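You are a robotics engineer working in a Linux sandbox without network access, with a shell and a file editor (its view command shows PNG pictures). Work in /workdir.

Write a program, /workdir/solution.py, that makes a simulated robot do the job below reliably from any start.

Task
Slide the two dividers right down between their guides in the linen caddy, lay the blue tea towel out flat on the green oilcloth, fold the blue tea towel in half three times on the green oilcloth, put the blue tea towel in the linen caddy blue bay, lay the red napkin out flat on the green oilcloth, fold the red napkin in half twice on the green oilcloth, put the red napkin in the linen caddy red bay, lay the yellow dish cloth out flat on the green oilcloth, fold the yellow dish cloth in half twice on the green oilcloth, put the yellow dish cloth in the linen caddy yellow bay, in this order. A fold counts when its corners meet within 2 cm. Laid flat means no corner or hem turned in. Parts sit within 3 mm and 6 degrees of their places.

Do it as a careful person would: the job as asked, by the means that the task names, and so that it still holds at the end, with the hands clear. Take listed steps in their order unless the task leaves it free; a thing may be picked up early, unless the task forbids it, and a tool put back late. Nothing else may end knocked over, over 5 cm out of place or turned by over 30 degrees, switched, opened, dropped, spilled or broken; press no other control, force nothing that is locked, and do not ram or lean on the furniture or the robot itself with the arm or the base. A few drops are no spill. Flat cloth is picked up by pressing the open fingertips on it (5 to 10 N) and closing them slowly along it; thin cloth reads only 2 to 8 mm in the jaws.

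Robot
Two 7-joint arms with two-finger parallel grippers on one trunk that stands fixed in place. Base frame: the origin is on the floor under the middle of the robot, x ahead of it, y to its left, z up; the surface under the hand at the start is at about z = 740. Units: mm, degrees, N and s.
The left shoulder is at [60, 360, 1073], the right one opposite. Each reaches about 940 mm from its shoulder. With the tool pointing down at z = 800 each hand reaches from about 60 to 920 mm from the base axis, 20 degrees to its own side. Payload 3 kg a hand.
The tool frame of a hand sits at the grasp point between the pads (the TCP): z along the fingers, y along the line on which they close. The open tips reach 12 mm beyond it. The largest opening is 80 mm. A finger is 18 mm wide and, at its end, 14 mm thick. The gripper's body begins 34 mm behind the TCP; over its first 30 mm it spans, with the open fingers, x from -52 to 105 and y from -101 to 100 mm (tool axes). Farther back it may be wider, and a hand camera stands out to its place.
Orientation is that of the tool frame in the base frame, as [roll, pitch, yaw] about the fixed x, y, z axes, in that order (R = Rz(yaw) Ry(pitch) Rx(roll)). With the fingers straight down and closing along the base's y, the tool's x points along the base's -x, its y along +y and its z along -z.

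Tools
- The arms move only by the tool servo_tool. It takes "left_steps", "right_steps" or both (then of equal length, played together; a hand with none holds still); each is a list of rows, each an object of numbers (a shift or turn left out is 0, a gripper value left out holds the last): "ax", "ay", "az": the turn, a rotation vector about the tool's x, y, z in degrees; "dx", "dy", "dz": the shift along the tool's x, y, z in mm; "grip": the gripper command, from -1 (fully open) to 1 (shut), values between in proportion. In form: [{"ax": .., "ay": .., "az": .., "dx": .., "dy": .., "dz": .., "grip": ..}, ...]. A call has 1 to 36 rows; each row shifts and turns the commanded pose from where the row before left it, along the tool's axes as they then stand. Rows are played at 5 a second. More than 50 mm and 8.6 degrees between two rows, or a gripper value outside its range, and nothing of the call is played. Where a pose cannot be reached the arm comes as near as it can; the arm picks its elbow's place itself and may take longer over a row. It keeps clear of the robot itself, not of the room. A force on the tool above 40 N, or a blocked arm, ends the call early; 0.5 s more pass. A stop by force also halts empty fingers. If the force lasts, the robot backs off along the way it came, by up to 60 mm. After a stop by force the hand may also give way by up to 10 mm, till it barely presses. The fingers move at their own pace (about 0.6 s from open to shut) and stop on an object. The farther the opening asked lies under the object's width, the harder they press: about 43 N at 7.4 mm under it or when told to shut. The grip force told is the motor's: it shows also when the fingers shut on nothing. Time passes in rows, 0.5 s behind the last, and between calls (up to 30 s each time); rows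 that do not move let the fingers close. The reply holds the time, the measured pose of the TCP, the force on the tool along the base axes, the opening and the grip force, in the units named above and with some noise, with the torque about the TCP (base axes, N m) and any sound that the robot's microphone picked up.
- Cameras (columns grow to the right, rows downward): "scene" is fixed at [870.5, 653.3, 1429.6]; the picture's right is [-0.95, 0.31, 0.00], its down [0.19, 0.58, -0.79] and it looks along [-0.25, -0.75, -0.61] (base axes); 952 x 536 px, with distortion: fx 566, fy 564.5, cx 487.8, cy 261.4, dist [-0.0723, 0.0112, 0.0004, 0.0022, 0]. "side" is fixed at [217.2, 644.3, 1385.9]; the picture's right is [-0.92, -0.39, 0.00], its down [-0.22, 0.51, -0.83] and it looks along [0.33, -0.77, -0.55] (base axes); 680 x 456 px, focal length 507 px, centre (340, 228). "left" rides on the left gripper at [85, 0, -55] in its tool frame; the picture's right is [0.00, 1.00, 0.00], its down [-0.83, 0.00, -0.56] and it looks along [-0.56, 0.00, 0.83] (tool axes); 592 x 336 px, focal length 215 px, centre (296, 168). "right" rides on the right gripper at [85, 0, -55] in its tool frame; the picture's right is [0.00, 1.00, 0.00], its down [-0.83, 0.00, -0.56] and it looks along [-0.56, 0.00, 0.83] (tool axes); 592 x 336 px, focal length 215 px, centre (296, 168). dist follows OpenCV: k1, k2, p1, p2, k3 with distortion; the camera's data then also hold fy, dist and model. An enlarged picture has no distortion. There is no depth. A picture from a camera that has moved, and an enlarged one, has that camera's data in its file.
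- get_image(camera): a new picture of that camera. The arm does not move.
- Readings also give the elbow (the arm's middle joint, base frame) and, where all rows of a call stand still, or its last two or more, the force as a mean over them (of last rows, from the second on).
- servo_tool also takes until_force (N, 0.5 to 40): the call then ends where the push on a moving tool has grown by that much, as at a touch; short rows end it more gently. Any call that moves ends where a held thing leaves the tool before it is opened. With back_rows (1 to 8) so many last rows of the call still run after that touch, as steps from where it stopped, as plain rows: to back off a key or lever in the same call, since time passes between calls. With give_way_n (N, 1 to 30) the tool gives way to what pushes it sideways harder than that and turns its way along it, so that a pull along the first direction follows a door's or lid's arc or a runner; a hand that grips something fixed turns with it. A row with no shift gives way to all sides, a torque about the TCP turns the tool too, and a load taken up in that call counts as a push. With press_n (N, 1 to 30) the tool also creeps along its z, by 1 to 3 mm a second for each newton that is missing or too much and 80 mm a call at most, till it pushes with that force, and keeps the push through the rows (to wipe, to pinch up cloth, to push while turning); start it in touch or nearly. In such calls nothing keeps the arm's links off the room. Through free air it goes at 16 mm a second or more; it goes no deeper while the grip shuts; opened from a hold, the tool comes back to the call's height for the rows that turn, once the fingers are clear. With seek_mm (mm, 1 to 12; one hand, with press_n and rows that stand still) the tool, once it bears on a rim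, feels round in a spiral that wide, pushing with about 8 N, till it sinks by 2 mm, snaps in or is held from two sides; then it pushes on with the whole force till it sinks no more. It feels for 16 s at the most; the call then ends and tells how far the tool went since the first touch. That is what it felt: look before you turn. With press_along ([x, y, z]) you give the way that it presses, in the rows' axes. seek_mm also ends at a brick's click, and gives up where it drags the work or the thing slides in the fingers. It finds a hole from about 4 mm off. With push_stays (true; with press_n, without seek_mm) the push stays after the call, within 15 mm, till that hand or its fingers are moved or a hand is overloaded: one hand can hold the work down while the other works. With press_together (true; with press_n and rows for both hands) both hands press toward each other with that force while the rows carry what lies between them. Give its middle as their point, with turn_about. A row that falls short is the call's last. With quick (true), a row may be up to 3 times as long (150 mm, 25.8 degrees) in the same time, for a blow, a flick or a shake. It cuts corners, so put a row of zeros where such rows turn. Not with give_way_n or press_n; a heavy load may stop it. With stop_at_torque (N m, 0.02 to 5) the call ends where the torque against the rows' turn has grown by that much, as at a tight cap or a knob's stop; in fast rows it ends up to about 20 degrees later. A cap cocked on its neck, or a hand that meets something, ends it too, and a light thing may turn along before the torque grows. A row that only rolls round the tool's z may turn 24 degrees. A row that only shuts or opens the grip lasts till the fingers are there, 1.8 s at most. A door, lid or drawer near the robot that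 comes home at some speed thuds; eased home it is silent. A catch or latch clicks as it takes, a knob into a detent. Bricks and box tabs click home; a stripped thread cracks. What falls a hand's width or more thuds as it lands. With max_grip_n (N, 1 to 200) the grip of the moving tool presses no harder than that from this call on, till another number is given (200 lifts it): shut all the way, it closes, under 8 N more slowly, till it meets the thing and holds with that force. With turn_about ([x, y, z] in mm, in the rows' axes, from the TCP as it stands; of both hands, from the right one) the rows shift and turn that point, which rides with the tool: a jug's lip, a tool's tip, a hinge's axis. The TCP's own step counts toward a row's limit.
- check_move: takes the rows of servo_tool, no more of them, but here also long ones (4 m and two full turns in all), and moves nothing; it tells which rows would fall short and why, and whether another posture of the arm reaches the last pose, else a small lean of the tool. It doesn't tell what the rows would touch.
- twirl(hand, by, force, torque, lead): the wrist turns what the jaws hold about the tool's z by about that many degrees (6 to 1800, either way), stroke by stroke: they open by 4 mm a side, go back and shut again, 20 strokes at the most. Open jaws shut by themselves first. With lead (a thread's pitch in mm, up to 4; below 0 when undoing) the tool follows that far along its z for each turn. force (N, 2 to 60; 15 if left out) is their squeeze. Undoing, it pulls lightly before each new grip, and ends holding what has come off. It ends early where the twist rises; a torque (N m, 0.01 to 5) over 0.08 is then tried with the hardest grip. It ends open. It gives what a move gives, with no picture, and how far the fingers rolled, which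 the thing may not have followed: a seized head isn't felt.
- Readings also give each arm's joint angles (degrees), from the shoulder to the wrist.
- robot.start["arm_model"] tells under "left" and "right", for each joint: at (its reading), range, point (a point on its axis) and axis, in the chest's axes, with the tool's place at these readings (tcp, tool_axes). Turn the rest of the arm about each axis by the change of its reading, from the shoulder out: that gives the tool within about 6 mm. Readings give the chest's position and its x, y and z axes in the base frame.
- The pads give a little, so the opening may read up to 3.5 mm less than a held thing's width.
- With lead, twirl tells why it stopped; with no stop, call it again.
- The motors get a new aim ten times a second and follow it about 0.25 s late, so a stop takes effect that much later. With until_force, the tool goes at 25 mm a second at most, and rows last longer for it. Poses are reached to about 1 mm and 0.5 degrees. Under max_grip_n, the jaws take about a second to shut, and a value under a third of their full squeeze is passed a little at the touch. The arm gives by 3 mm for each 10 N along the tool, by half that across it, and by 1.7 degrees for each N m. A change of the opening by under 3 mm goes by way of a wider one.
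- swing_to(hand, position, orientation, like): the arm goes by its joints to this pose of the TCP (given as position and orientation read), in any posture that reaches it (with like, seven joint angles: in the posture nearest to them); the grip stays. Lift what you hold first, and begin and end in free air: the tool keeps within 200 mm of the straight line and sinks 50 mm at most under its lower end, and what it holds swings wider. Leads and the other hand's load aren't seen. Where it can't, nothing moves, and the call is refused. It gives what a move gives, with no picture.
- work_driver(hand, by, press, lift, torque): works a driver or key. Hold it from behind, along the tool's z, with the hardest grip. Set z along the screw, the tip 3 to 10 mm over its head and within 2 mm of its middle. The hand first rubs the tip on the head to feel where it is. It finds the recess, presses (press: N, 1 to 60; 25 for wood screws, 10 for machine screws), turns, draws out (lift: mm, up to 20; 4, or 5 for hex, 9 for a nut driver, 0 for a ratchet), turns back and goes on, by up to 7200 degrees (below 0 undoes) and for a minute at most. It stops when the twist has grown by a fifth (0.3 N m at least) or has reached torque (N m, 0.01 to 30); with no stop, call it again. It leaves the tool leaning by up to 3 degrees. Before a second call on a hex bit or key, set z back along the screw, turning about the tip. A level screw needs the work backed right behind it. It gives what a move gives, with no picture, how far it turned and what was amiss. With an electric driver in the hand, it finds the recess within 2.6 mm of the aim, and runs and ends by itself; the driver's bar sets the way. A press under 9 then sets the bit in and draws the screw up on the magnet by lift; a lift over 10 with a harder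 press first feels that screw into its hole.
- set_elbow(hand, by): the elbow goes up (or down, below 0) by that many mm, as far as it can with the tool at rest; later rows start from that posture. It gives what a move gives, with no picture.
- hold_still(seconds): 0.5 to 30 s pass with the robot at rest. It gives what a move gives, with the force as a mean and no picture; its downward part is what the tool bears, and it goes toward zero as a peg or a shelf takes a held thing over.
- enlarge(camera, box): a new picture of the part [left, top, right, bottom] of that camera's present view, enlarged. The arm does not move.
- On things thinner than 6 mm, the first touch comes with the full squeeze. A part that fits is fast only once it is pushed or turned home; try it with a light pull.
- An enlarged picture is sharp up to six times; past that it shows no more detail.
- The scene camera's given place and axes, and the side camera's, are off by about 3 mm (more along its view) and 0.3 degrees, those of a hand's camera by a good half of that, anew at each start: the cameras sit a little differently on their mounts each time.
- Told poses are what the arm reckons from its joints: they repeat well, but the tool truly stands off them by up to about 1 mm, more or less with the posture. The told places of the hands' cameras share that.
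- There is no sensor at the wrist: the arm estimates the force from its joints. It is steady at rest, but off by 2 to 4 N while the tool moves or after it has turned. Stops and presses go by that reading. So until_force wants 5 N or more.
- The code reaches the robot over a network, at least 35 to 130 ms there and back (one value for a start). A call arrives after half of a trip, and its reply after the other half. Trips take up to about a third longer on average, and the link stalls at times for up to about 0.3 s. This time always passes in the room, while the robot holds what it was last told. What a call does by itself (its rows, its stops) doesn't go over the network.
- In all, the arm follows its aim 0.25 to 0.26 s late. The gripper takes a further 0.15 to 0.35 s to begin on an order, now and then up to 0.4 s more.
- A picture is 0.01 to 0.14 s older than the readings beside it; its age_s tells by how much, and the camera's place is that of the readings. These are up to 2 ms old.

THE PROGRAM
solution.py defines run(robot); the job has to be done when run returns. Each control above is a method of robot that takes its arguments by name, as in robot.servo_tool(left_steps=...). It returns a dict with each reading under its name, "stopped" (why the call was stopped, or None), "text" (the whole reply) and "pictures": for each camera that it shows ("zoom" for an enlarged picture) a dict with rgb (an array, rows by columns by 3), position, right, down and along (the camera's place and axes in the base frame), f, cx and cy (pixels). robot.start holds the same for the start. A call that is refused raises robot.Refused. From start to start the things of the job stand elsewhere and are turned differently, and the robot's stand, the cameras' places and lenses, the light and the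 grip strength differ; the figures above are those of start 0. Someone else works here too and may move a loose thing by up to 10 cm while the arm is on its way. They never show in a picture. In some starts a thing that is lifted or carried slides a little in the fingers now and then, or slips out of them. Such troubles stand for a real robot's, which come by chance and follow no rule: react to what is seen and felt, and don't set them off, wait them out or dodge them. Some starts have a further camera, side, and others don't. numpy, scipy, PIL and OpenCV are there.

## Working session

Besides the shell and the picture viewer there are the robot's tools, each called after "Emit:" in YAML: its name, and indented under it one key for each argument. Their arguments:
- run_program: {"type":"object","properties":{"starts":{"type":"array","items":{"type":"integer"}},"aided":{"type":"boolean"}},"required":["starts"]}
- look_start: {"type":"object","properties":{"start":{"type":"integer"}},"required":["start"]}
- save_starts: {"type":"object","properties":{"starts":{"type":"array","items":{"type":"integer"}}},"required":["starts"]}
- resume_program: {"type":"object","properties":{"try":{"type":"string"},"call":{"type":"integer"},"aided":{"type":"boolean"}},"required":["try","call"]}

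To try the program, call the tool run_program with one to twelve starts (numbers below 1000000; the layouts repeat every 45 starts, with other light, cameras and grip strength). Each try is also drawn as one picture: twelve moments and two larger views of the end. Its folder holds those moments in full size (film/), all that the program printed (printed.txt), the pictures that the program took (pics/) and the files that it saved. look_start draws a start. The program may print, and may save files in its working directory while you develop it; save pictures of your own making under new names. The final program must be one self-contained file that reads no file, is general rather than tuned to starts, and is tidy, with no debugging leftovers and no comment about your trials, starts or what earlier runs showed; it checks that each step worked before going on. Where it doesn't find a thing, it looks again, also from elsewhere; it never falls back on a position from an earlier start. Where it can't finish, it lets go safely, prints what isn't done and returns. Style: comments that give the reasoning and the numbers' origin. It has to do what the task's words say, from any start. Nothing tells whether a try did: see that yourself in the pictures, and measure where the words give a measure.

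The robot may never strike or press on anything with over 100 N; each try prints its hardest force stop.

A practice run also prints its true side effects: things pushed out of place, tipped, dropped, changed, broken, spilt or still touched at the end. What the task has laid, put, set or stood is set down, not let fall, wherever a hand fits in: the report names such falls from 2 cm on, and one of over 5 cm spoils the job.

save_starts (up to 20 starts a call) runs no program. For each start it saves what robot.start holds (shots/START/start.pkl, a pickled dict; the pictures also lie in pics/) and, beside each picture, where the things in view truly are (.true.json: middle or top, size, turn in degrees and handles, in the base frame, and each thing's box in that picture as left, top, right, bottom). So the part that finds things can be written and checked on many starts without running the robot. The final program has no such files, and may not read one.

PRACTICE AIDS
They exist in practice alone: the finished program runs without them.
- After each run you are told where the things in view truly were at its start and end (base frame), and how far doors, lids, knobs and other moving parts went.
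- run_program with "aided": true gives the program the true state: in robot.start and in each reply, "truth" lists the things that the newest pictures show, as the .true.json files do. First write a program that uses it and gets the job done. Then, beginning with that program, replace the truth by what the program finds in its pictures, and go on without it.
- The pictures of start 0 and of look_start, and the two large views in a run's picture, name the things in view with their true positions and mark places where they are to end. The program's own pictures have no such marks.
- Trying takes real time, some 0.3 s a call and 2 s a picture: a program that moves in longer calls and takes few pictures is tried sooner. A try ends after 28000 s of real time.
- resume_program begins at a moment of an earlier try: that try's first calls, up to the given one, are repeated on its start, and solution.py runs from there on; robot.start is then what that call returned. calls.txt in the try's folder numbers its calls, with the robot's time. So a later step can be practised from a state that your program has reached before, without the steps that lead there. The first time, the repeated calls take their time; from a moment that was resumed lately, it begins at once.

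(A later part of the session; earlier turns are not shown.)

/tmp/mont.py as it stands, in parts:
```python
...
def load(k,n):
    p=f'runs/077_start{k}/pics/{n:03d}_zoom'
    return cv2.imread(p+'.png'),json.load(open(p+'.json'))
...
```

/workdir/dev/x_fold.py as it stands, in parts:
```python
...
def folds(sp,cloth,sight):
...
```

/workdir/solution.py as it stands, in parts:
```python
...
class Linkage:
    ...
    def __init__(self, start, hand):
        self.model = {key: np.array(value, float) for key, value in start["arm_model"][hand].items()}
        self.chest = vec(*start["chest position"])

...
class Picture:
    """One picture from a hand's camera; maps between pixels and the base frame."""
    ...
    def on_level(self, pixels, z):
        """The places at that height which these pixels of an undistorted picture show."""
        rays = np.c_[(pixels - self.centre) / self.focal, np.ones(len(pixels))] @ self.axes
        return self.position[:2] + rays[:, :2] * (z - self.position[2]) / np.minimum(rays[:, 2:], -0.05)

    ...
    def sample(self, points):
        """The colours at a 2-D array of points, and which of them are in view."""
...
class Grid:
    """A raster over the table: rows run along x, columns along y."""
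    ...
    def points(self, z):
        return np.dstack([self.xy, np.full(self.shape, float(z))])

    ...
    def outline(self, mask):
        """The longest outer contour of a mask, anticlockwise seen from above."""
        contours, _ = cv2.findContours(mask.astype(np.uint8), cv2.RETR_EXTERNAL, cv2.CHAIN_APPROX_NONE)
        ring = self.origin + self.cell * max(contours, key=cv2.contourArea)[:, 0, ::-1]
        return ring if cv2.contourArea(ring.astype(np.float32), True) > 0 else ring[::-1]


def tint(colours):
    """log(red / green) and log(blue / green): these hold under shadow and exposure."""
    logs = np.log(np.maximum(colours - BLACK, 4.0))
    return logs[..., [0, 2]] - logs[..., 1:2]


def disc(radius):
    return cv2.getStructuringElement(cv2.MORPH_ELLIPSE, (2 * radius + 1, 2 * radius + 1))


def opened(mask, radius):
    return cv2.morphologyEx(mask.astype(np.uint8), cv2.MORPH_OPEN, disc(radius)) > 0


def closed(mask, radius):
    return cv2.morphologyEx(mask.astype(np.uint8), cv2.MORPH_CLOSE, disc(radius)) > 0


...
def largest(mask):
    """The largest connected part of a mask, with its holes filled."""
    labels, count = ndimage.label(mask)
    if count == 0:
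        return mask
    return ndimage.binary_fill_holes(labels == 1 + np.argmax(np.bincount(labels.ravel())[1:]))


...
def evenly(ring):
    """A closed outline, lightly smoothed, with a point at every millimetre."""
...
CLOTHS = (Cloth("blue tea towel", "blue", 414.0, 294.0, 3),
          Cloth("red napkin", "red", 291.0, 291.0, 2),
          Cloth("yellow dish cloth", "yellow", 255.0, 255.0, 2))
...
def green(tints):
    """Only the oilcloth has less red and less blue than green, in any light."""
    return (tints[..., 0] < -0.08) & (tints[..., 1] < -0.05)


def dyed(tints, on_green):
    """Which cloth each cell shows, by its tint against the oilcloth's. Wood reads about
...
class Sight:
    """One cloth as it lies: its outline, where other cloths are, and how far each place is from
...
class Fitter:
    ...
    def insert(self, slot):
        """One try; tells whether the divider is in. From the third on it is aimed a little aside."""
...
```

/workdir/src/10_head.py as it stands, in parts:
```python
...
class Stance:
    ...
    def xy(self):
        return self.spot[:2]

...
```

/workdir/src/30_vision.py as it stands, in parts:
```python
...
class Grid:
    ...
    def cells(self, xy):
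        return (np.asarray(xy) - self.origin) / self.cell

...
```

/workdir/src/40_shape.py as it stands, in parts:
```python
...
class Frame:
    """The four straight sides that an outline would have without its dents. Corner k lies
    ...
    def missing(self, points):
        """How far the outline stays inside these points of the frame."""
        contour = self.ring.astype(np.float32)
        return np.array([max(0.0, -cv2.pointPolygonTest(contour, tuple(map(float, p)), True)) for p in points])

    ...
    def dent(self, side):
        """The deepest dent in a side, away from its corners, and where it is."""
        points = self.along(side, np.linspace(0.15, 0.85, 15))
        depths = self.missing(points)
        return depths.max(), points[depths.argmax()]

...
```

View /tmp/f_red.png

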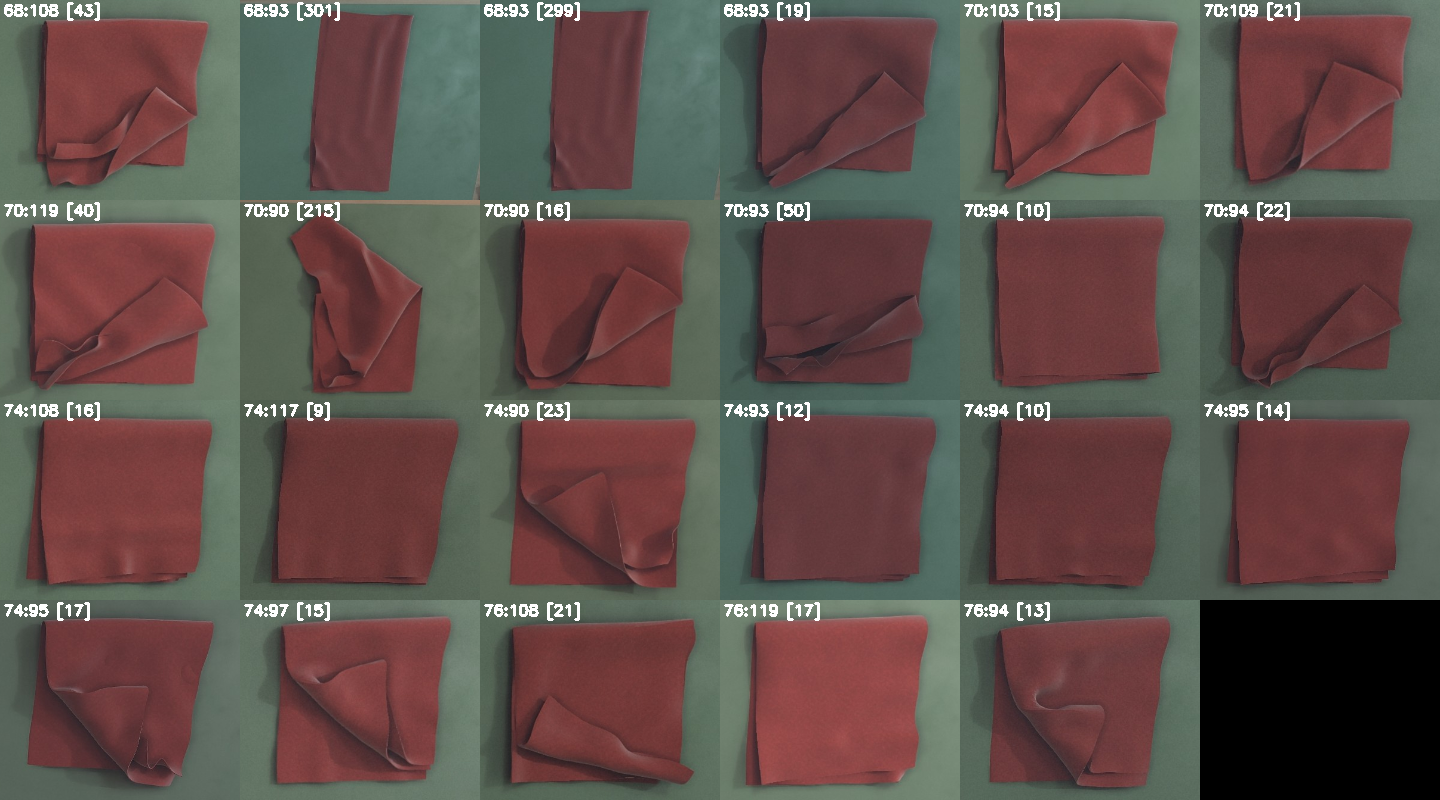

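```bash
cd /workdir; cat > /tmp/det.py <<'E'
import sys,glob,os,json,pickle,numpy as np,cv2
sys.path.insert(0,'/workdir/old'); import final_A as S
def pic(d,n):
    p=f'{d}/pics/{n:03d}_zoom'; j=json.load(open(p+'.json')); j['rgb']=cv2.imread(p+'.png')[:,:,::-1]; return S.Picture(j)
R={200:(184,388,647),201:(193,397,578),202:(320,461,658),203:(221,466,661),204:(204,384,560),205:(282,460,578),206:(274,),207:(239,475,659),208:(205,996,1212),209:(269,430,563),210:(217,407,539),211:(183,514,726)}
E={200:(13,74,34),201:(20,34,25),202:(9,17,23),203:(14,10,19),204:(6,9,11),205:(9,19,9),206:(19,),207:(18,42,34),208:(22,43,52),209:(11,4,39),210:(10,12,4),211:(27,43,38)}
data=[]
def add(d,tag,col,n,err,centre=None):
    P=[pic(d,n),pic(d,n+1)]
    if centre is None: centre=(P[0].position[:2]+P[1].position[:2])/2 if hasattr(P[0],'position') else None
    data.append(dict(d=d,tag=tag,col=col,n=n,err=err,centre=centre))
def zooms(d): return sorted(int(os.path.basename(p).split('_')[0]) for p in glob.glob(d+'/pics/*_zoom.png'))
for k in R:
    d=f'/workdir/runs/077_start{k}'; z=zooms(d)
    for c,a in enumerate(R[k]):
        n=max(i for i in z if i+1<a and i+1 in z)
        data.append(dict(d=d,tag=f'77:{k}',col=S.CLOTHS[c].colour,n=n,m=n,err=E[k][c]))
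sys.path.insert(0,'/tmp'); import folds
for d,x in folds.out:
    r=int(d.split('/')[-1][:3])
    if r<70 or not x['errs'] or x['errs'][-1]>100: continue
    if x['name']=='blue' and (x['layers']!=4 or r<74): continue
    z=zooms(d); c=[i for i in z if i<=x['call']][-4:]
    data.append(dict(d=d,tag=d.split('/')[-1].replace('_start',':')[1:],col=x['name'],n=c[0],m=c[2],err=x['errs'][-1],c=c,call=x['call']))
out=[]
for e in data:
    try:
        P=[pic(e['d'],e['n']),pic(e['d'],e['n']+1)]; Q=[pic(e['d'],e['m']),pic(e['d'],e['m']+1)]
        cen=np.mean([p.on_level(np.array([[296.,168.]]),740)[0][:2] for p in P],axis=0)
        g=S.Grid(cen,(200,200)); views=[]
        for p in P:
            col,seen=p.sample(g.points(742)); t=S.tint(cv2.GaussianBlur(col,(0,0),0.8)); gr=S.green(t)&seen; w=np.median(t[gr],axis=0)
            on=cv2.erode(cv2.convexHull(np.argwhere(S.opened(gr,3))[:,::-1].astype(np.int32)) is None or cv2.fillConvexPoly(np.zeros(g.shape,np.uint8),cv2.convexHull(np.argwhere(S.opened(gr,3))[:,::-1].astype(np.int32)),1),S.disc(3))>0
            views.append(S.closed(S.opened(S.dyed(t-w,on)[e['col']]&seen&on,1),2))
        m=S.largest(np.all(views,axis=0)); s=S.Sight(g,m,views,np.zeros(g.shape,bool),~m)
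        G=S.Grid(s.ring.mean(0),(100,100))
        e.update(ring=s.ring,area=s.area,grid=G,cols=[q.sample(G.points(748))[0].astype(np.float32) for q in Q],vr=[S.evenly(g.outline(S.largest(v))) for v in views]); out.append(e)
    except Exception as x: print('skip',e['tag'],e['col'],repr(x)[:80])
pickle.dump(out,open('/tmp/bundles.pkl','wb')); print(len(out))
E
sed -n 402,538p solution.py; time python3 /tmp/det.py
```

```text
class Picture:
    """One picture from a hand's camera; maps between pixels and the base frame."""

    def __init__(self, data):
        self.rgb = data.get("rgb")
        self.position = np.asarray(data["position"], float)
        self.axes = np.array([data["right"], data["down"], data["along"]], float)
        self.focal = vec(data["f"], data.get("fy", data["f"]))
        self.centre = vec(data["cx"], data["cy"])
        self.distortion = data.get("dist")

    def slopes(self, points):
        local = (np.asarray(points) - self.position) @ self.axes.T
        return local[..., :2] / np.maximum(local[..., 2:], 1e-3)

    def pixels(self, points):
        slopes = self.slopes(points)
        if self.distortion is not None:
            k1, k2, p1, p2, k3 = self.distortion
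            x, y = np.moveaxis(np.clip(slopes, -1.5, 1.5), -1, 0)
            r = x * x + y * y
            gain = 1 + r * (k1 + r * (k2 + r * k3))
            slopes = np.stack([x * gain + 2 * p1 * x * y + p2 * (r + 2 * x * x),
                               y * gain + 2 * p2 * x * y + p1 * (r + 2 * y * y)], -1)
        return slopes * self.focal + self.centre

    def on_level(self, pixels, z):
        """The places at that height which these pixels of an undistorted picture show."""
        rays = np.c_[(pixels - self.centre) / self.focal, np.ones(len(pixels))] @ self.axes
        return self.position[:2] + rays[:, :2] * (z - self.position[2]) / np.minimum(rays[:, 2:], -0.05)

    def silhouette(self, corners):
        """The pixels that a convex body with these corners covers."""
        outline = cv2.convexHull(np.int32(np.clip(self.pixels(corners) - 0.5, -1e4, 1e4) * 16))
        return cv2.fillConvexPoly(np.zeros(self.rgb.shape[:2], np.uint8), outline, 1, shift=4) > 0

    def sample(self, points):
        """The colours at a 2-D array of points, and which of them are in view."""
        spots = np.clip(self.pixels(points) - 0.5, -1e4, 1e4).astype(np.float32)
        height, width = self.rgb.shape[:2]
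        seen = (spots >= 1).all(-1) & (spots <= (width - 2, height - 2)).all(-1)
        # The open fingers stand in the lower part of the picture, on both sides.
        across, below = np.moveaxis(self.slopes(points), -1, 0)
        seen &= (below < 0.25) | (np.abs(across) < 0.33)
        colours = cv2.remap(self.rgb.astype(np.float32), spots, None, cv2.INTER_LINEAR,
                            borderMode=cv2.BORDER_REPLICATE)
        return colours, seen


def block(middle, half, yaw=0.0, pitch=0.0, roll=0.0):
    """The corners of a box."""
    corners = np.array(list(itertools.product((-1, 1), repeat=3))) * half
    return middle + Rotation.from_euler("ZYX", (yaw, pitch, roll), degrees=True).apply(corners)


def hand_camera(stance):
    """The camera of a hand that stands so, by its given seat, without a picture."""
    right, down, along = np.array([[0, 1, 0], [-0.829, 0, -0.559], [-0.559, 0, 0.829]]) @ stance.axes.T
    return Picture(dict(position=stance.carry(CAMERA_SEAT), right=right, down=down, along=along,
                        f=215.0, cx=296.0, cy=168.0))


def viewpoint(xy, height, yaw=0.0, pitch=23.0):
    """The stance that puts a hand's camera so high over a place. At a pitch of 23 degrees the
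    picture's part that is free of the fingers reaches equally far ahead and behind."""
    stance = Stance(at(xy, TABLE + height), yaw, -pitch * toward(yaw))
    return stance.moved(-stance.axes @ CAMERA_SEAT)


class Grid:
    """A raster over the table: rows run along x, columns along y."""

    def __init__(self, centre, half, cell=1.0):
        self.cell = cell
        self.origin = np.asarray(centre[:2], float) - half
        self.shape = tuple(int(round(2 * h / cell)) + 1 for h in half)
        self.xy = self.origin + cell * np.moveaxis(np.indices(self.shape), 0, -1)

    def points(self, z):
        return np.dstack([self.xy, np.full(self.shape, float(z))])

    def corners(self, z):
        return self.points(z)[[0, 0, -1, -1], [0, -1, -1, 0]]

    def cells(self, xy):
        return (np.asarray(xy) - self.origin) / self.cell

    def read(self, raster, xy):
        index = np.moveaxis(self.cells(xy), -1, 0)
        return ndimage.map_coordinates(raster, index.reshape(2, -1), order=1, mode="nearest",
                                       output=float).reshape(index.shape[1:])

    def outline(self, mask):
        """The longest outer contour of a mask, anticlockwise seen from above."""
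        contours, _ = cv2.findContours(mask.astype(np.uint8), cv2.RETR_EXTERNAL, cv2.CHAIN_APPROX_NONE)
        ring = self.origin + self.cell * max(contours, key=cv2.contourArea)[:, 0, ::-1]
        return ring if cv2.contourArea(ring.astype(np.float32), True) > 0 else ring[::-1]


def tint(colours):
    """log(red / green) and log(blue / green): these hold under shadow and exposure."""
    logs = np.log(np.maximum(colours - BLACK, 4.0))
    return logs[..., [0, 2]] - logs[..., 1:2]


def disc(radius):
    return cv2.getStructuringElement(cv2.MORPH_ELLIPSE, (2 * radius + 1, 2 * radius + 1))


def opened(mask, radius):
    return cv2.morphologyEx(mask.astype(np.uint8), cv2.MORPH_OPEN, disc(radius)) > 0


def closed(mask, radius):
    return cv2.morphologyEx(mask.astype(np.uint8), cv2.MORPH_CLOSE, disc(radius)) > 0


def grown(mask, radius):
    return cv2.dilate(mask.astype(np.uint8), disc(radius)) > 0


def largest(mask):
    """The largest connected part of a mask, with its holes filled."""
    labels, count = ndimage.label(mask)
    if count == 0:
        return mask
    return ndimage.binary_fill_holes(labels == 1 + np.argmax(np.bincount(labels.ravel())[1:]))


# ---------------------------------------------------------------------------------------------
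# What the outline of a cloth tells
# ---------------------------------------------------------------------------------------------

# ways: the directions of its two edges, away from it; runs: how far each stays straight;
# blunt: how far the outline stays behind the point where those edges would meet.
Vertex = namedtuple("Vertex", "xy angle ways runs blunt index")

skip 70:103 red FileNotFoundError(2, 'No such file or directory')
skip 70:119 red FileNotFoundError(2, 'No such file or directory')
skip 70:93 red FileNotFoundError(2, 'No such file or directory')
skip 70:94 yellow FileNotFoundError(2, 'No such file or directory')
skip 74:108 yellow FileNotFoundError(2, 'No such file or directory')
skip 74:90 blue FileNotFoundError(2, 'No such file or directory')
skip 74:91 blue ValueError('max() iterable argument is empty')
skip 74:93 yellow FileNotFoundError(2, 'No such file or directory')
skip 74:94 blue FileNotFoundError(2, 'No such file or directory')
skip 74:94 yellow FileNotFoundError(2, 'No such file or directory')
skip 76:108 blue FileNotFoundError(2, 'No such file or directory')
skip 76:109 blue FileNotFoundError(2, 'No such file or directory')
skip 76:117 blue FileNotFoundError(2, 'No such file or directory')
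skip 76:119 blue ValueError('max() iterable argument is empty')
skip 76:97 blue ValueError('max() iterable argument is empty')
85
real	0m13.573s
user	0m12.812s
sys	0m0.901s
```

```bash
cd /workdir; cat > /tmp/det2.py <<'E'
import sys,pickle,numpy as np,cv2
from scipy import ndimage
sys.path.insert(0,'/workdir/old'); import final_A as S
B=pickle.load(open('/tmp/bundles.pkl','rb'))
SZ={'blue':(103.5,147),'red':(145.5,145.5),'yellow':(127.5,127.5)}
def ridges(col,inside):
    c=cv2.GaussianBlur(col,(0,0),1.3); px=c[inside]; px=px/px.mean(); c=c/c[inside].mean()
    w=np.linalg.solve(px.T@px/len(px)+2e-4*np.eye(3),px.mean(0))
    sh=c@w
    return np.hypot(*np.gradient(sh)),sh
T={'red':[],'yellow':[],'blue':[]}
for e in sorted(B,key=lambda e:(e['col'],e['err'])):
    F=S.Frame(e['ring']); G=e['grid']; ex=F.lengths-np.tile(SZ[e['col']][::-1] if e['col']=='blue' else SZ[e['col']],2)
    depth=np.min([F.offsets[k]-G.xy@F.normals[k] for k in range(4)],axis=0)
    m=cv2.fillPoly(np.zeros(G.shape,np.uint8),[np.int32(G.cells(e['ring'])[:,::-1])],1)>0
    dd=np.minimum(depth,ndimage.distance_transform_edt(m)); inside=dd>12
    R=[ridges(c,inside) for c in e['cols']]
    ex=F.lengths-np.tile(SZ[e['col']],2)
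    hi=[[int(((r>t)&inside).sum()) for r,_ in R] for t in (0.02,0.035)]
    out=[round(float((e['ring']@F.normals[k]).max()-F.offsets[k])) for k in range(4)]
    _,sz,_=cv2.minAreaRect(e['ring'].astype(np.float32))
    print(e['col'],e['tag'],'err',e['err'],'ex',np.round(ex).astype(int).tolist(),'miss',np.round(F.missing(F.corners)).astype(int).tolist(),'dent',[round(F.dent(k)[0]) for k in range(4)],'out',out,'box',np.round(sorted(sz)).astype(int).tolist(),'edge',hi)
    ims=[]
    for (r,sh),c in zip(R,e['cols']):
        im=np.clip(c/c[inside].mean()*120,0,255).astype(np.uint8)[:,:,::-1].copy(); im[(r>0.02)&inside]=(255,255,0); im[(r>0.035)&inside]=(0,255,0); ims.append(im[::-1,::-1][10:190,10:190])
    im=np.hstack(ims).copy(); cv2.putText(im,f"{e['tag']} {e['err']}",(3,14),0,0.5,(255,255,255),2); T[e['col']].append(im)
for k,t in T.items():
    while len(t)%4: t.append(np.zeros_like(t[0]))
    cv2.imwrite(f'/tmp/d_{k}.png',np.vstack([np.hstack(t[i:i+4]) for i in range(0,len(t),4)]))
E
python3 /tmp/det2.py
```

```text
blue 76:94 err 3 ex [299, 146, 289, 148] miss [1, 4, 5, 3] dent [1, 1, 1, 0] out [1, 2, 1, 0] box [296, 404] edge [[1424, 2229], [0, 36]]
blue 76:103 err 5 ex [297, 148, 296, 143] miss [3, 9, 1, 6] dent [2, 0, 1, 0] out [2, 0, 2, 0] box [301, 400] edge [[3089, 3578], [93, 192]]
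blue 77:204 err 6 ex [0, 18, -2, 5] miss [9, 12, 5, 7] dent [1, 2, 0, 3] out [1, 1, 1, 1] box [105, 164] edge [[2209, 1731], [786, 282]]
blue 76:109 err 8 ex [297, 143, 297, 152] miss [6, 4, 0, 8] dent [2, 0, 1, 0] out [2, 0, 2, 0] box [306, 406] edge [[3323, 1259], [126, 0]]
blue 76:95 err 8 ex [293, 146, 294, 152] miss [2, 3, 6, 3] dent [2, 2, 2, 0] out [3, 4, 2, 0] box [301, 400] edge [[2517, 2384], [63, 78]]
blue 77:202 err 9 ex [2, 20, 1, 8] miss [17, 8, 5, 4] dent [2, 1, 0, 2] out [1, 1, 1, 2] box [107, 165] edge [[1697, 2332], [417, 567]]
blue 77:205 err 9 ex [1, 14, 0, 4] miss [5, 11, 3, 6] dent [3, 0, 0, 2] out [2, 1, 1, 2] box [106, 160] edge [[1319, 1519], [234, 265]]
blue 74:117 err 9 ex [299, 149, 294, 150] miss [7, 4, 7, 1] dent [1, 2, 1, 0] out [1, 2, 2, 0] box [299, 414] edge [[2618, 3805], [17, 277]]
blue 77:210 err 10 ex [6, 12, 3, 6] miss [9, 4, 5, 7] dent [1, 1, 0, 2] out [1, 1, 0, 1] box [111, 158] edge [[1032, 1656], [0, 143]]
blue 74:95 err 10 ex [297, 147, 297, 138] miss [3, 4, 1, 1] dent [2, 0, 1, 0] out [2, 0, 1, 0] box [297, 400] edge [[2140, 2192], [21, 1]]
blue 77:209 err 11 ex [-1, 20, -6, 2] miss [5, 15, 3, 4] dent [1, 1, 0, 2] out [2, 1, 0, 1] box [102, 163] edge [[2199, 2418], [579, 705]]
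blue 74:108 err 11 ex [285, 148, 286, 150] miss [4, 1, 3, 1] dent [1, 1, 1, 0] out [1, 2, 2, 0] box [300, 397] edge [[1090, 2000], [0, 1]]
blue 76:109 err 12 ex [117, -51, 359, 1] miss [2, 1, 46, 45] dent [1, 32, 0, 23] out [1, 0, 1, 1] box [16, 371] edge [[0, 0], [0, 0]]
blue 77:200 err 13 ex [-3, 15, -6, 0] miss [4, 8, 4, 5] dent [1, 1, 0, 2] out [1, 1, 0, 1] box [101, 159] edge [[2218, 2435], [558, 837]]
blue 76:103 err 13 ex [290, 153, 299, 145] miss [1, 7, 5, 10] dent [1, 3, 2, 2] out [2, 3, 3, 1] box [300, 407] edge [[5700, 7308], [555, 1723]]
blue 76:93 err 13 ex [297, 139, 297, 156] miss [7, 4, 1, 5] dent [3, 0, 1, 0] out [2, 0, 2, 0] box [301, 400] edge [[2299, 787], [25, 0]]
blue 77:203 err 14 ex [9, 19, -2, 8] miss [20, 10, 4, 5] dent [9, 1, 0, 3] out [1, 1, 1, 2] box [111, 164] edge [[1496, 2383], [181, 708]]
blue 76:99 err 14 ex [297, 151, 297, 148] miss [4, 4, 3, 0] dent [0, 0, 2, 0] out [1, 0, 1, 0] box [298, 405] edge [[2215, 1332], [228, 101]]
blue 76:117 err 15 ex [298, 150, 292, 148] miss [30, 3, 6, 0] dent [1, 2, 2, 0] out [2, 2, 3, 0] box [301, 401] edge [[8455, 10200], [1746, 2601]]
blue 76:93 err 15 ex [295, 150, 297, 153] miss [6, 6, 3, 1] dent [1, 2, 1, 0] out [2, 1, 2, 0] box [305, 400] edge [[5630, 2595], [1058, 63]]
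blue 76:108 err 16 ex [280, 147, 293, 136] miss [3, 3, 3, 0] dent [1, 3, 1, 0] out [2, 5, 9, 0] box [295, 402] edge [[3775, 5340], [63, 387]]
blue 76:97 err 17 ex [292, 147, 298, 148] miss [4, 6, 3, 3] dent [2, 2, 2, 0] out [2, 2, 2, 0] box [298, 402] edge [[2449, 1383], [37, 0]]
blue 77:207 err 18 ex [3, 26, 3, 9] miss [21, 13, 5, 2] dent [6, 5, 1, 2] out [1, 2, 1, 1] box [109, 170] edge [[2351, 2691], [880, 884]]
blue 74:97 err 18 ex [282, 146, 298, 146] miss [0, 4, 6, 3] dent [4, 2, 3, 0] out [5, 1, 2, 0] box [300, 401] edge [[2744, 1350], [64, 0]]
blue 77:206 err 19 ex [-5, 22, -4, 8] miss [13, 7, 4, 5] dent [1, 1, 0, 3] out [1, 1, 0, 1] box [101, 167] edge [[1485, 1867], [422, 474]]
blue 76:99 err 19 ex [289, 86, 279, 151] miss [11, 30, 0, 0] dent [4, 6, 10, 0] out [2, 6, 4, 0] box [292, 389] edge [[5962, 3879], [1193, 75]]
blue 77:201 err 20 ex [6, 13, 4, 0] miss [5, 5, 4, 4] dent [1, 1, 0, 1] out [1, 1, 0, 2] box [111, 158] edge [[1166, 1268], [69, 202]]
blue 76:91 err 20 ex [291, 160, 281, 115] miss [3, 15, 7, 0] dent [6, 0, 3, 2] out [3, 0, 14, 4] box [300, 393] edge [[5816, 3990], [1292, 344]]
blue 77:208 err 22 ex [1, 28, 3, -8] miss [6, 22, 6, 12] dent [8, 7, 0, 4] out [1, 1, 1, 2] box [107, 166] edge [[2381, 2559], [1085, 654]]
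blue 74:93 err 25 ex [60, -8, 260, -76] miss [1, 3, 6, 11] dent [2, 2, 0, 3] out [1, 0, 0, 2] box [33, 348] edge [[0, 0], [0, 0]]
blue 74:99 err 25 ex [297, 133, 297, 146] miss [0, 6, 1, 32] dent [24, 0, 1, 0] out [10, 0, 1, 0] box [299, 409] edge [[4382, 3688], [1387, 677]]
blue 77:211 err 27 ex [4, 17, 4, -2] miss [6, 13, 6, 5] dent [5, 1, 0, 3] out [2, 1, 1, 1] box [109, 163] edge [[2478, 3439], [657, 1244]]
blue 74:109 err 30 ex [288, 137, 292, 142] miss [0, 0, 0, 4] dent [1, 0, 1, 2] out [2, 0, 5, 3] box [292, 406] edge [[3386, 1301], [117, 11]]
blue 74:119 err 42 ex [14, -52, 261, 5] miss [1, 0, 30, 45] dent [0, 16, 0, 22] out [1, 0, 0, 0] box [8, 290] edge [[0, 0], [0, 0]]
blue 74:119 err 47 ex [296, 117, 296, 114] miss [4, 8, 21, 3] dent [1, 3, 13, 5] out [3, 1, 1, 2] box [268, 409] edge [[5446, 3981], [2306, 1612]]
blue 74:93 err 59 ex [297, 150, 297, 152] miss [2, 2, 1, 3] dent [1, 0, 1, 0] out [2, 0, 1, 0] box [301, 400] edge [[2416, 595], [9, 0]]
red 77:209 err 4 ex [4, -3, -1, 1] miss [5, 5, 3, 2] dent [1, 2, 0, 0] out [1, 2, 1, 0] box [147, 151] edge [[0, 40], [0, 20]]
red 77:204 err 9 ex [3, 3, -4, 1] miss [6, 4, 2, 1] dent [2, 1, 0, 4] out [1, 1, 0, 3] box [149, 150] edge [[215, 0], [0, 0]]
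red 74:117 err 9 ex [88, 60, 40, 107] miss [11, 19, 32, 32] dent [13, 18, 19, 20] out [2, 2, 6, 2] box [217, 242] edge [[1189, 2532], [376, 711]]
red 77:203 err 10 ex [7, 1, 0, 5] miss [7, 3, 1, 4] dent [1, 1, 1, 1] out [1, 1, 1, 1] box [150, 152] edge [[4, 22], [0, 1]]
red 70:94 err 10 ex [142, 102, 139, 101] miss [6, 6, 0, 0] dent [2, 1, 1, 1] out [2, 4, 4, 3] box [253, 294] edge [[408, 403], [64, 43]]
red 74:94 err 10 ex [146, -40, 155, 185] miss [29, 14, 5, 31] dent [14, 13, 3, 16] out [3, 6, 2, 3] box [280, 285] edge [[242, 338], [8, 21]]
red 77:210 err 12 ex [-7, 0, 5, 4] miss [2, 3, 1, 5] dent [1, 2, 1, 4] out [1, 3, 1, 5] box [149, 154] edge [[2222, 2742], [1176, 1492]]
red 74:93 err 12 ex [182, 38, 175, 21] miss [49, 14, 32, 20] dent [20, 7, 8, 25] out [2, 1, 5, 2] box [159, 369] edge [[388, 506], [52, 76]]
red 76:94 err 13 ex [139, 146, 146, 124] miss [5, 4, 5, 0] dent [2, 1, 1, 3] out [2, 2, 5, 4] box [289, 296] edge [[425, 491], [60, 71]]
red 74:95 err 14 ex [-104, 80, 292, 226] miss [96, 59, 53, 59] dent [90, 58, 10, 42] out [6, 3, 11, 29] box [162, 348] edge [[277, 165], [73, 37]]
red 74:97 err 15 ex [-9, 180, 169, 71] miss [17, 9, 61, 12] dent [10, 16, 33, 35] out [5, 2, 3, 6] box [256, 275] edge [[0, 0], [0, 0]]
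red 70:90 err 16 ex [145, 144, 148, 140] miss [6, 6, 4, 43] dent [1, 1, 12, 12] out [2, 1, 3, 2] box [292, 297] edge [[2, 0], [0, 0]]
red 74:108 err 16 ex [131, 152, 142, 134] miss [7, 10, 16, 6] dent [1, 3, 3, 2] out [2, 4, 3, 2] box [288, 295] edge [[2, 12], [0, 0]]
red 77:202 err 17 ex [7, 6, 1, -2] miss [3, 5, 5, 2] dent [1, 1, 1, 1] out [1, 2, 1, 1] box [152, 153] edge [[2299, 4000], [1440, 1626]]
red 74:95 err 17 ex [212, 139, 165, -44] miss [0, 8, 1, 52] dent [1, 2, 9, 42] out [14, 2, 3, 4] box [284, 311] edge [[37, 0], [0, 0]]
red 76:119 err 17 ex [132, 141, 129, 140] miss [0, 7, 2, 11] dent [2, 5, 3, 1] out [2, 2, 3, 5] box [290, 295] edge [[677, 535], [219, 64]]
red 77:205 err 19 ex [9, 3, 3, -5] miss [2, 2, 4, 4] dent [2, 1, 1, 1] out [3, 1, 1, 1] box [150, 154] edge [[2435, 2889], [1287, 1134]]
red 70:109 err 21 ex [127, 154, 142, 111] miss [34, 14, 10, 12] dent [20, 6, 5, 12] out [4, 4, 3, 7] box [289, 294] edge [[2771, 3469], [932, 811]]
red 76:108 err 21 ex [139, 136, 142, 137] miss [3, 1, 1, 11] dent [10, 2, 6, 1] out [11, 3, 2, 2] box [290, 293] edge [[0, 0], [0, 0]]
red 70:94 err 22 ex [3, -1, 2, -1] miss [1, 2, 2, 4] dent [1, 1, 1, 1] out [1, 1, 0, 3] box [146, 155] edge [[286, 776], [73, 297]]
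red 74:90 err 23 ex [145, 144, 146, 143] miss [28, 5, 7, 3] dent [1, 1, 0, 1] out [1, 1, 1, 1] box [291, 293] edge [[0, 3], [0, 0]]
red 77:201 err 34 ex [0, 7, 3, -6] miss [5, 6, 6, 3] dent [1, 2, 1, 2] out [2, 2, 1, 2] box [151, 152] edge [[264, 614], [107, 126]]
red 77:207 err 42 ex [-4, 2, 3, 2] miss [3, 3, 7, 5] dent [2, 1, 2, 1] out [2, 1, 2, 2] box [149, 151] edge [[2835, 3358], [1254, 1526]]
red 77:208 err 43 ex [8, 1, -4, -4] miss [6, 7, 6, 2] dent [6, 2, 1, 4] out [3, 2, 1, 6] box [148, 154] edge [[1868, 4418], [951, 1229]]
red 77:211 err 43 ex [3, 16, 6, -16] miss [0, 10, 5, 6] dent [5, 1, 2, 1] out [5, 1, 2, 1] box [151, 156] edge [[1601, 2463], [783, 1176]]
red 77:200 err 74 ex [0, -6, -2, -13] miss [2, 4, 5, 3] dent [0, 1, 1, 1] out [1, 2, 1, 1] box [140, 148] edge [[3529, 2047], [1013, 916]]
yellow 77:210 err 4 ex [-4, 4, 3, 3] miss [0, 3, 3, 2] dent [1, 1, 0, 2] out [1, 2, 0, 3] box [132, 133] edge [[0, 0], [0, 0]]
yellow 74:94 err 7 ex [126, 125, 125, 127] miss [2, 2, 4, 15] dent [1, 2, 1, 1] out [1, 2, 1, 4] box [255, 258] edge [[3, 6], [0, 0]]
yellow 74:117 err 8 ex [56, 95, -20, 153] miss [36, 3, 38, 29] dent [9, 12, 31, 18] out [1, 3, 8, 3] box [158, 267] edge [[5449, 4733], [721, 603]]
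yellow 76:94 err 8 ex [40, 30, 90, 44] miss [4, 3, 2, 3] dent [1, 1, 0, 2] out [2, 1, 0, 2] box [168, 214] edge [[4465, 6724], [807, 1276]]
yellow 77:205 err 9 ex [1, 7, 2, 3] miss [4, 4, 5, 4] dent [0, 1, 1, 1] out [1, 1, 1, 1] box [130, 134] edge [[2, 0], [0, 0]]
yellow 77:204 err 11 ex [2, 4, 1, -1] miss [3, 4, 2, 4] dent [1, 1, 0, 0] out [1, 1, 0, 1] box [130, 131] edge [[63, 3], [0, 0]]
yellow 74:95 err 13 ex [69, 53, -40, 116] miss [38, 10, 28, 17] dent [10, 15, 21, 20] out [4, 6, 4, 7] box [166, 210] edge [[1386, 1504], [430, 697]]
yellow 70:93 err 15 ex [100, 48, 148, 118] miss [136, 5, 14, 13] dent [102, 5, 3, 106] out [2, 1, 1, 2] box [202, 263] edge [[6299, 7928], [2323, 3012]]
yellow 74:95 err 15 ex [63, 42, 141, -42] miss [24, 18, 49, 15] dent [9, 27, 17, 13] out [3, 3, 6, 2] box [132, 230] edge [[753, 688], [89, 1]]
yellow 74:117 err 18 ex [2, 3, 76, 213] miss [26, 0, 0, 18] dent [8, 6, 10, 3] out [2, 4, 14, 9] box [166, 302] edge [[190, 117], [107, 51]]
yellow 77:203 err 19 ex [9, 6, -1, 1] miss [1, 9, 2, 2] dent [0, 1, 1, 1] out [1, 1, 1, 1] box [134, 136] edge [[330, 275], [129, 134]]
yellow 74:90 err 19 ex [128, 129, 124, 126] miss [1, 3, 4, 33] dent [1, 1, 5, 15] out [2, 1, 2, 1] box [257, 258] edge [[0, 0], [0, 0]]
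yellow 74:97 err 19 ex [129, 149, 31, 87] miss [31, 6, 20, 6] dent [7, 1, 3, 4] out [1, 6, 2, 2] box [232, 259] edge [[349, 342], [198, 88]]
yellow 74:108 err 21 ex [128, 91, 126, 124] miss [4, 0, 2, 4] dent [3, 0, 1, 1] out [9, 1, 1, 2] box [257, 258] edge [[1190, 1882], [308, 382]]
yellow 74:97 err 21 ex [-48, 200, 161, 150] miss [62, 0, 50, 6] dent [51, 25, 17, 25] out [41, 2, 5, 1] box [232, 246] edge [[173, 235], [48, 30]]
yellow 77:202 err 23 ex [5, 5, 3, 4] miss [10, 7, 5, 3] dent [1, 1, 0, 1] out [1, 1, 1, 1] box [134, 134] edge [[17, 1], [0, 0]]
yellow 77:201 err 25 ex [8, 2, 7, 4] miss [5, 7, 3, 4] dent [1, 1, 1, 0] out [1, 1, 1, 1] box [133, 137] edge [[251, 340], [132, 197]]
yellow 70:109 err 32 ex [49, 27, 98, 82] miss [18, 7, 8, 55] dent [24, 25, 25, 31] out [6, 2, 3, 3] box [168, 233] edge [[1277, 789], [83, 77]]
yellow 77:200 err 34 ex [-6, 20, -2, -1] miss [7, 14, 3, 6] dent [1, 2, 0, 1] out [2, 2, 1, 1] box [125, 146] edge [[344, 345], [134, 168]]
yellow 77:207 err 34 ex [0, 22, 3, 3] miss [20, 8, 5, 2] dent [17, 1, 0, 1] out [2, 1, 1, 2] box [132, 145] edge [[1571, 1585], [527, 616]]
yellow 77:211 err 38 ex [2, 24, 6, 1] miss [9, 11, 4, 7] dent [1, 4, 1, 1] out [1, 1, 1, 1] box [133, 147] edge [[914, 1043], [435, 512]]
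yellow 77:209 err 39 ex [-2, 20, -2, 16] miss [10, 8, 4, 4] dent [1, 2, 0, 7] out [1, 2, 1, 1] box [129, 149] edge [[272, 243], [27, 25]]
yellow 77:208 err 52 ex [0, 8, 6, -5] miss [14, 7, 5, 5] dent [6, 1, 0, 3] out [7, 2, 1, 1] box [132, 136] edge [[1015, 952], [401, 269]]
/tmp/det2.py:7: RuntimeWarning: Mean of empty slice.
  c=cv2.GaussianBlur(col,(0,0),1.3); px=c[inside]; px=px/px.mean(); c=c/c[inside].mean()
numpy/_core/_methods.py:144: RuntimeWarning: invalid value encountered in divide
  ret = ret.dtype.type(ret / rcount)
/tmp/det2.py:8: RuntimeWarning: invalid value encountered in divide
  w=np.linalg.solve(px.T@px/len(px)+2e-4*np.eye(3),px.mean(0))
/tmp/det2.py:8: RuntimeWarning: Mean of empty slice.
  w=np.linalg.solve(px.T@px/len(px)+2e-4*np.eye(3),px.mean(0))
numpy/_core/_methods.py:136: RuntimeWarning: invalid value encountered in divide
  ret = um.true_divide(
/tmp/det2.py:25: RuntimeWarning: Mean of empty slice.
  im=np.clip(c/c[inside].mean()*120,0,255).astype(np.uint8)[:,:,::-1].copy(); im[(r>0.02)&inside]=(255,255,0); im[(r>0.035)&inside]=(0,255,0); ims.append(im[::-1,::-1][10:190,10:190])
/tmp/det2.py:25: RuntimeWarning: invalid value encountered in cast
  im=np.clip(c/c[inside].mean()*120,0,255).astype(np.uint8)[:,:,::-1].copy(); im[(r>0.02)&inside]=(255,255,0); im[(r>0.035)&inside]=(0,255,0); ims.append(im[::-1,::-1][10:190,10:190])
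```

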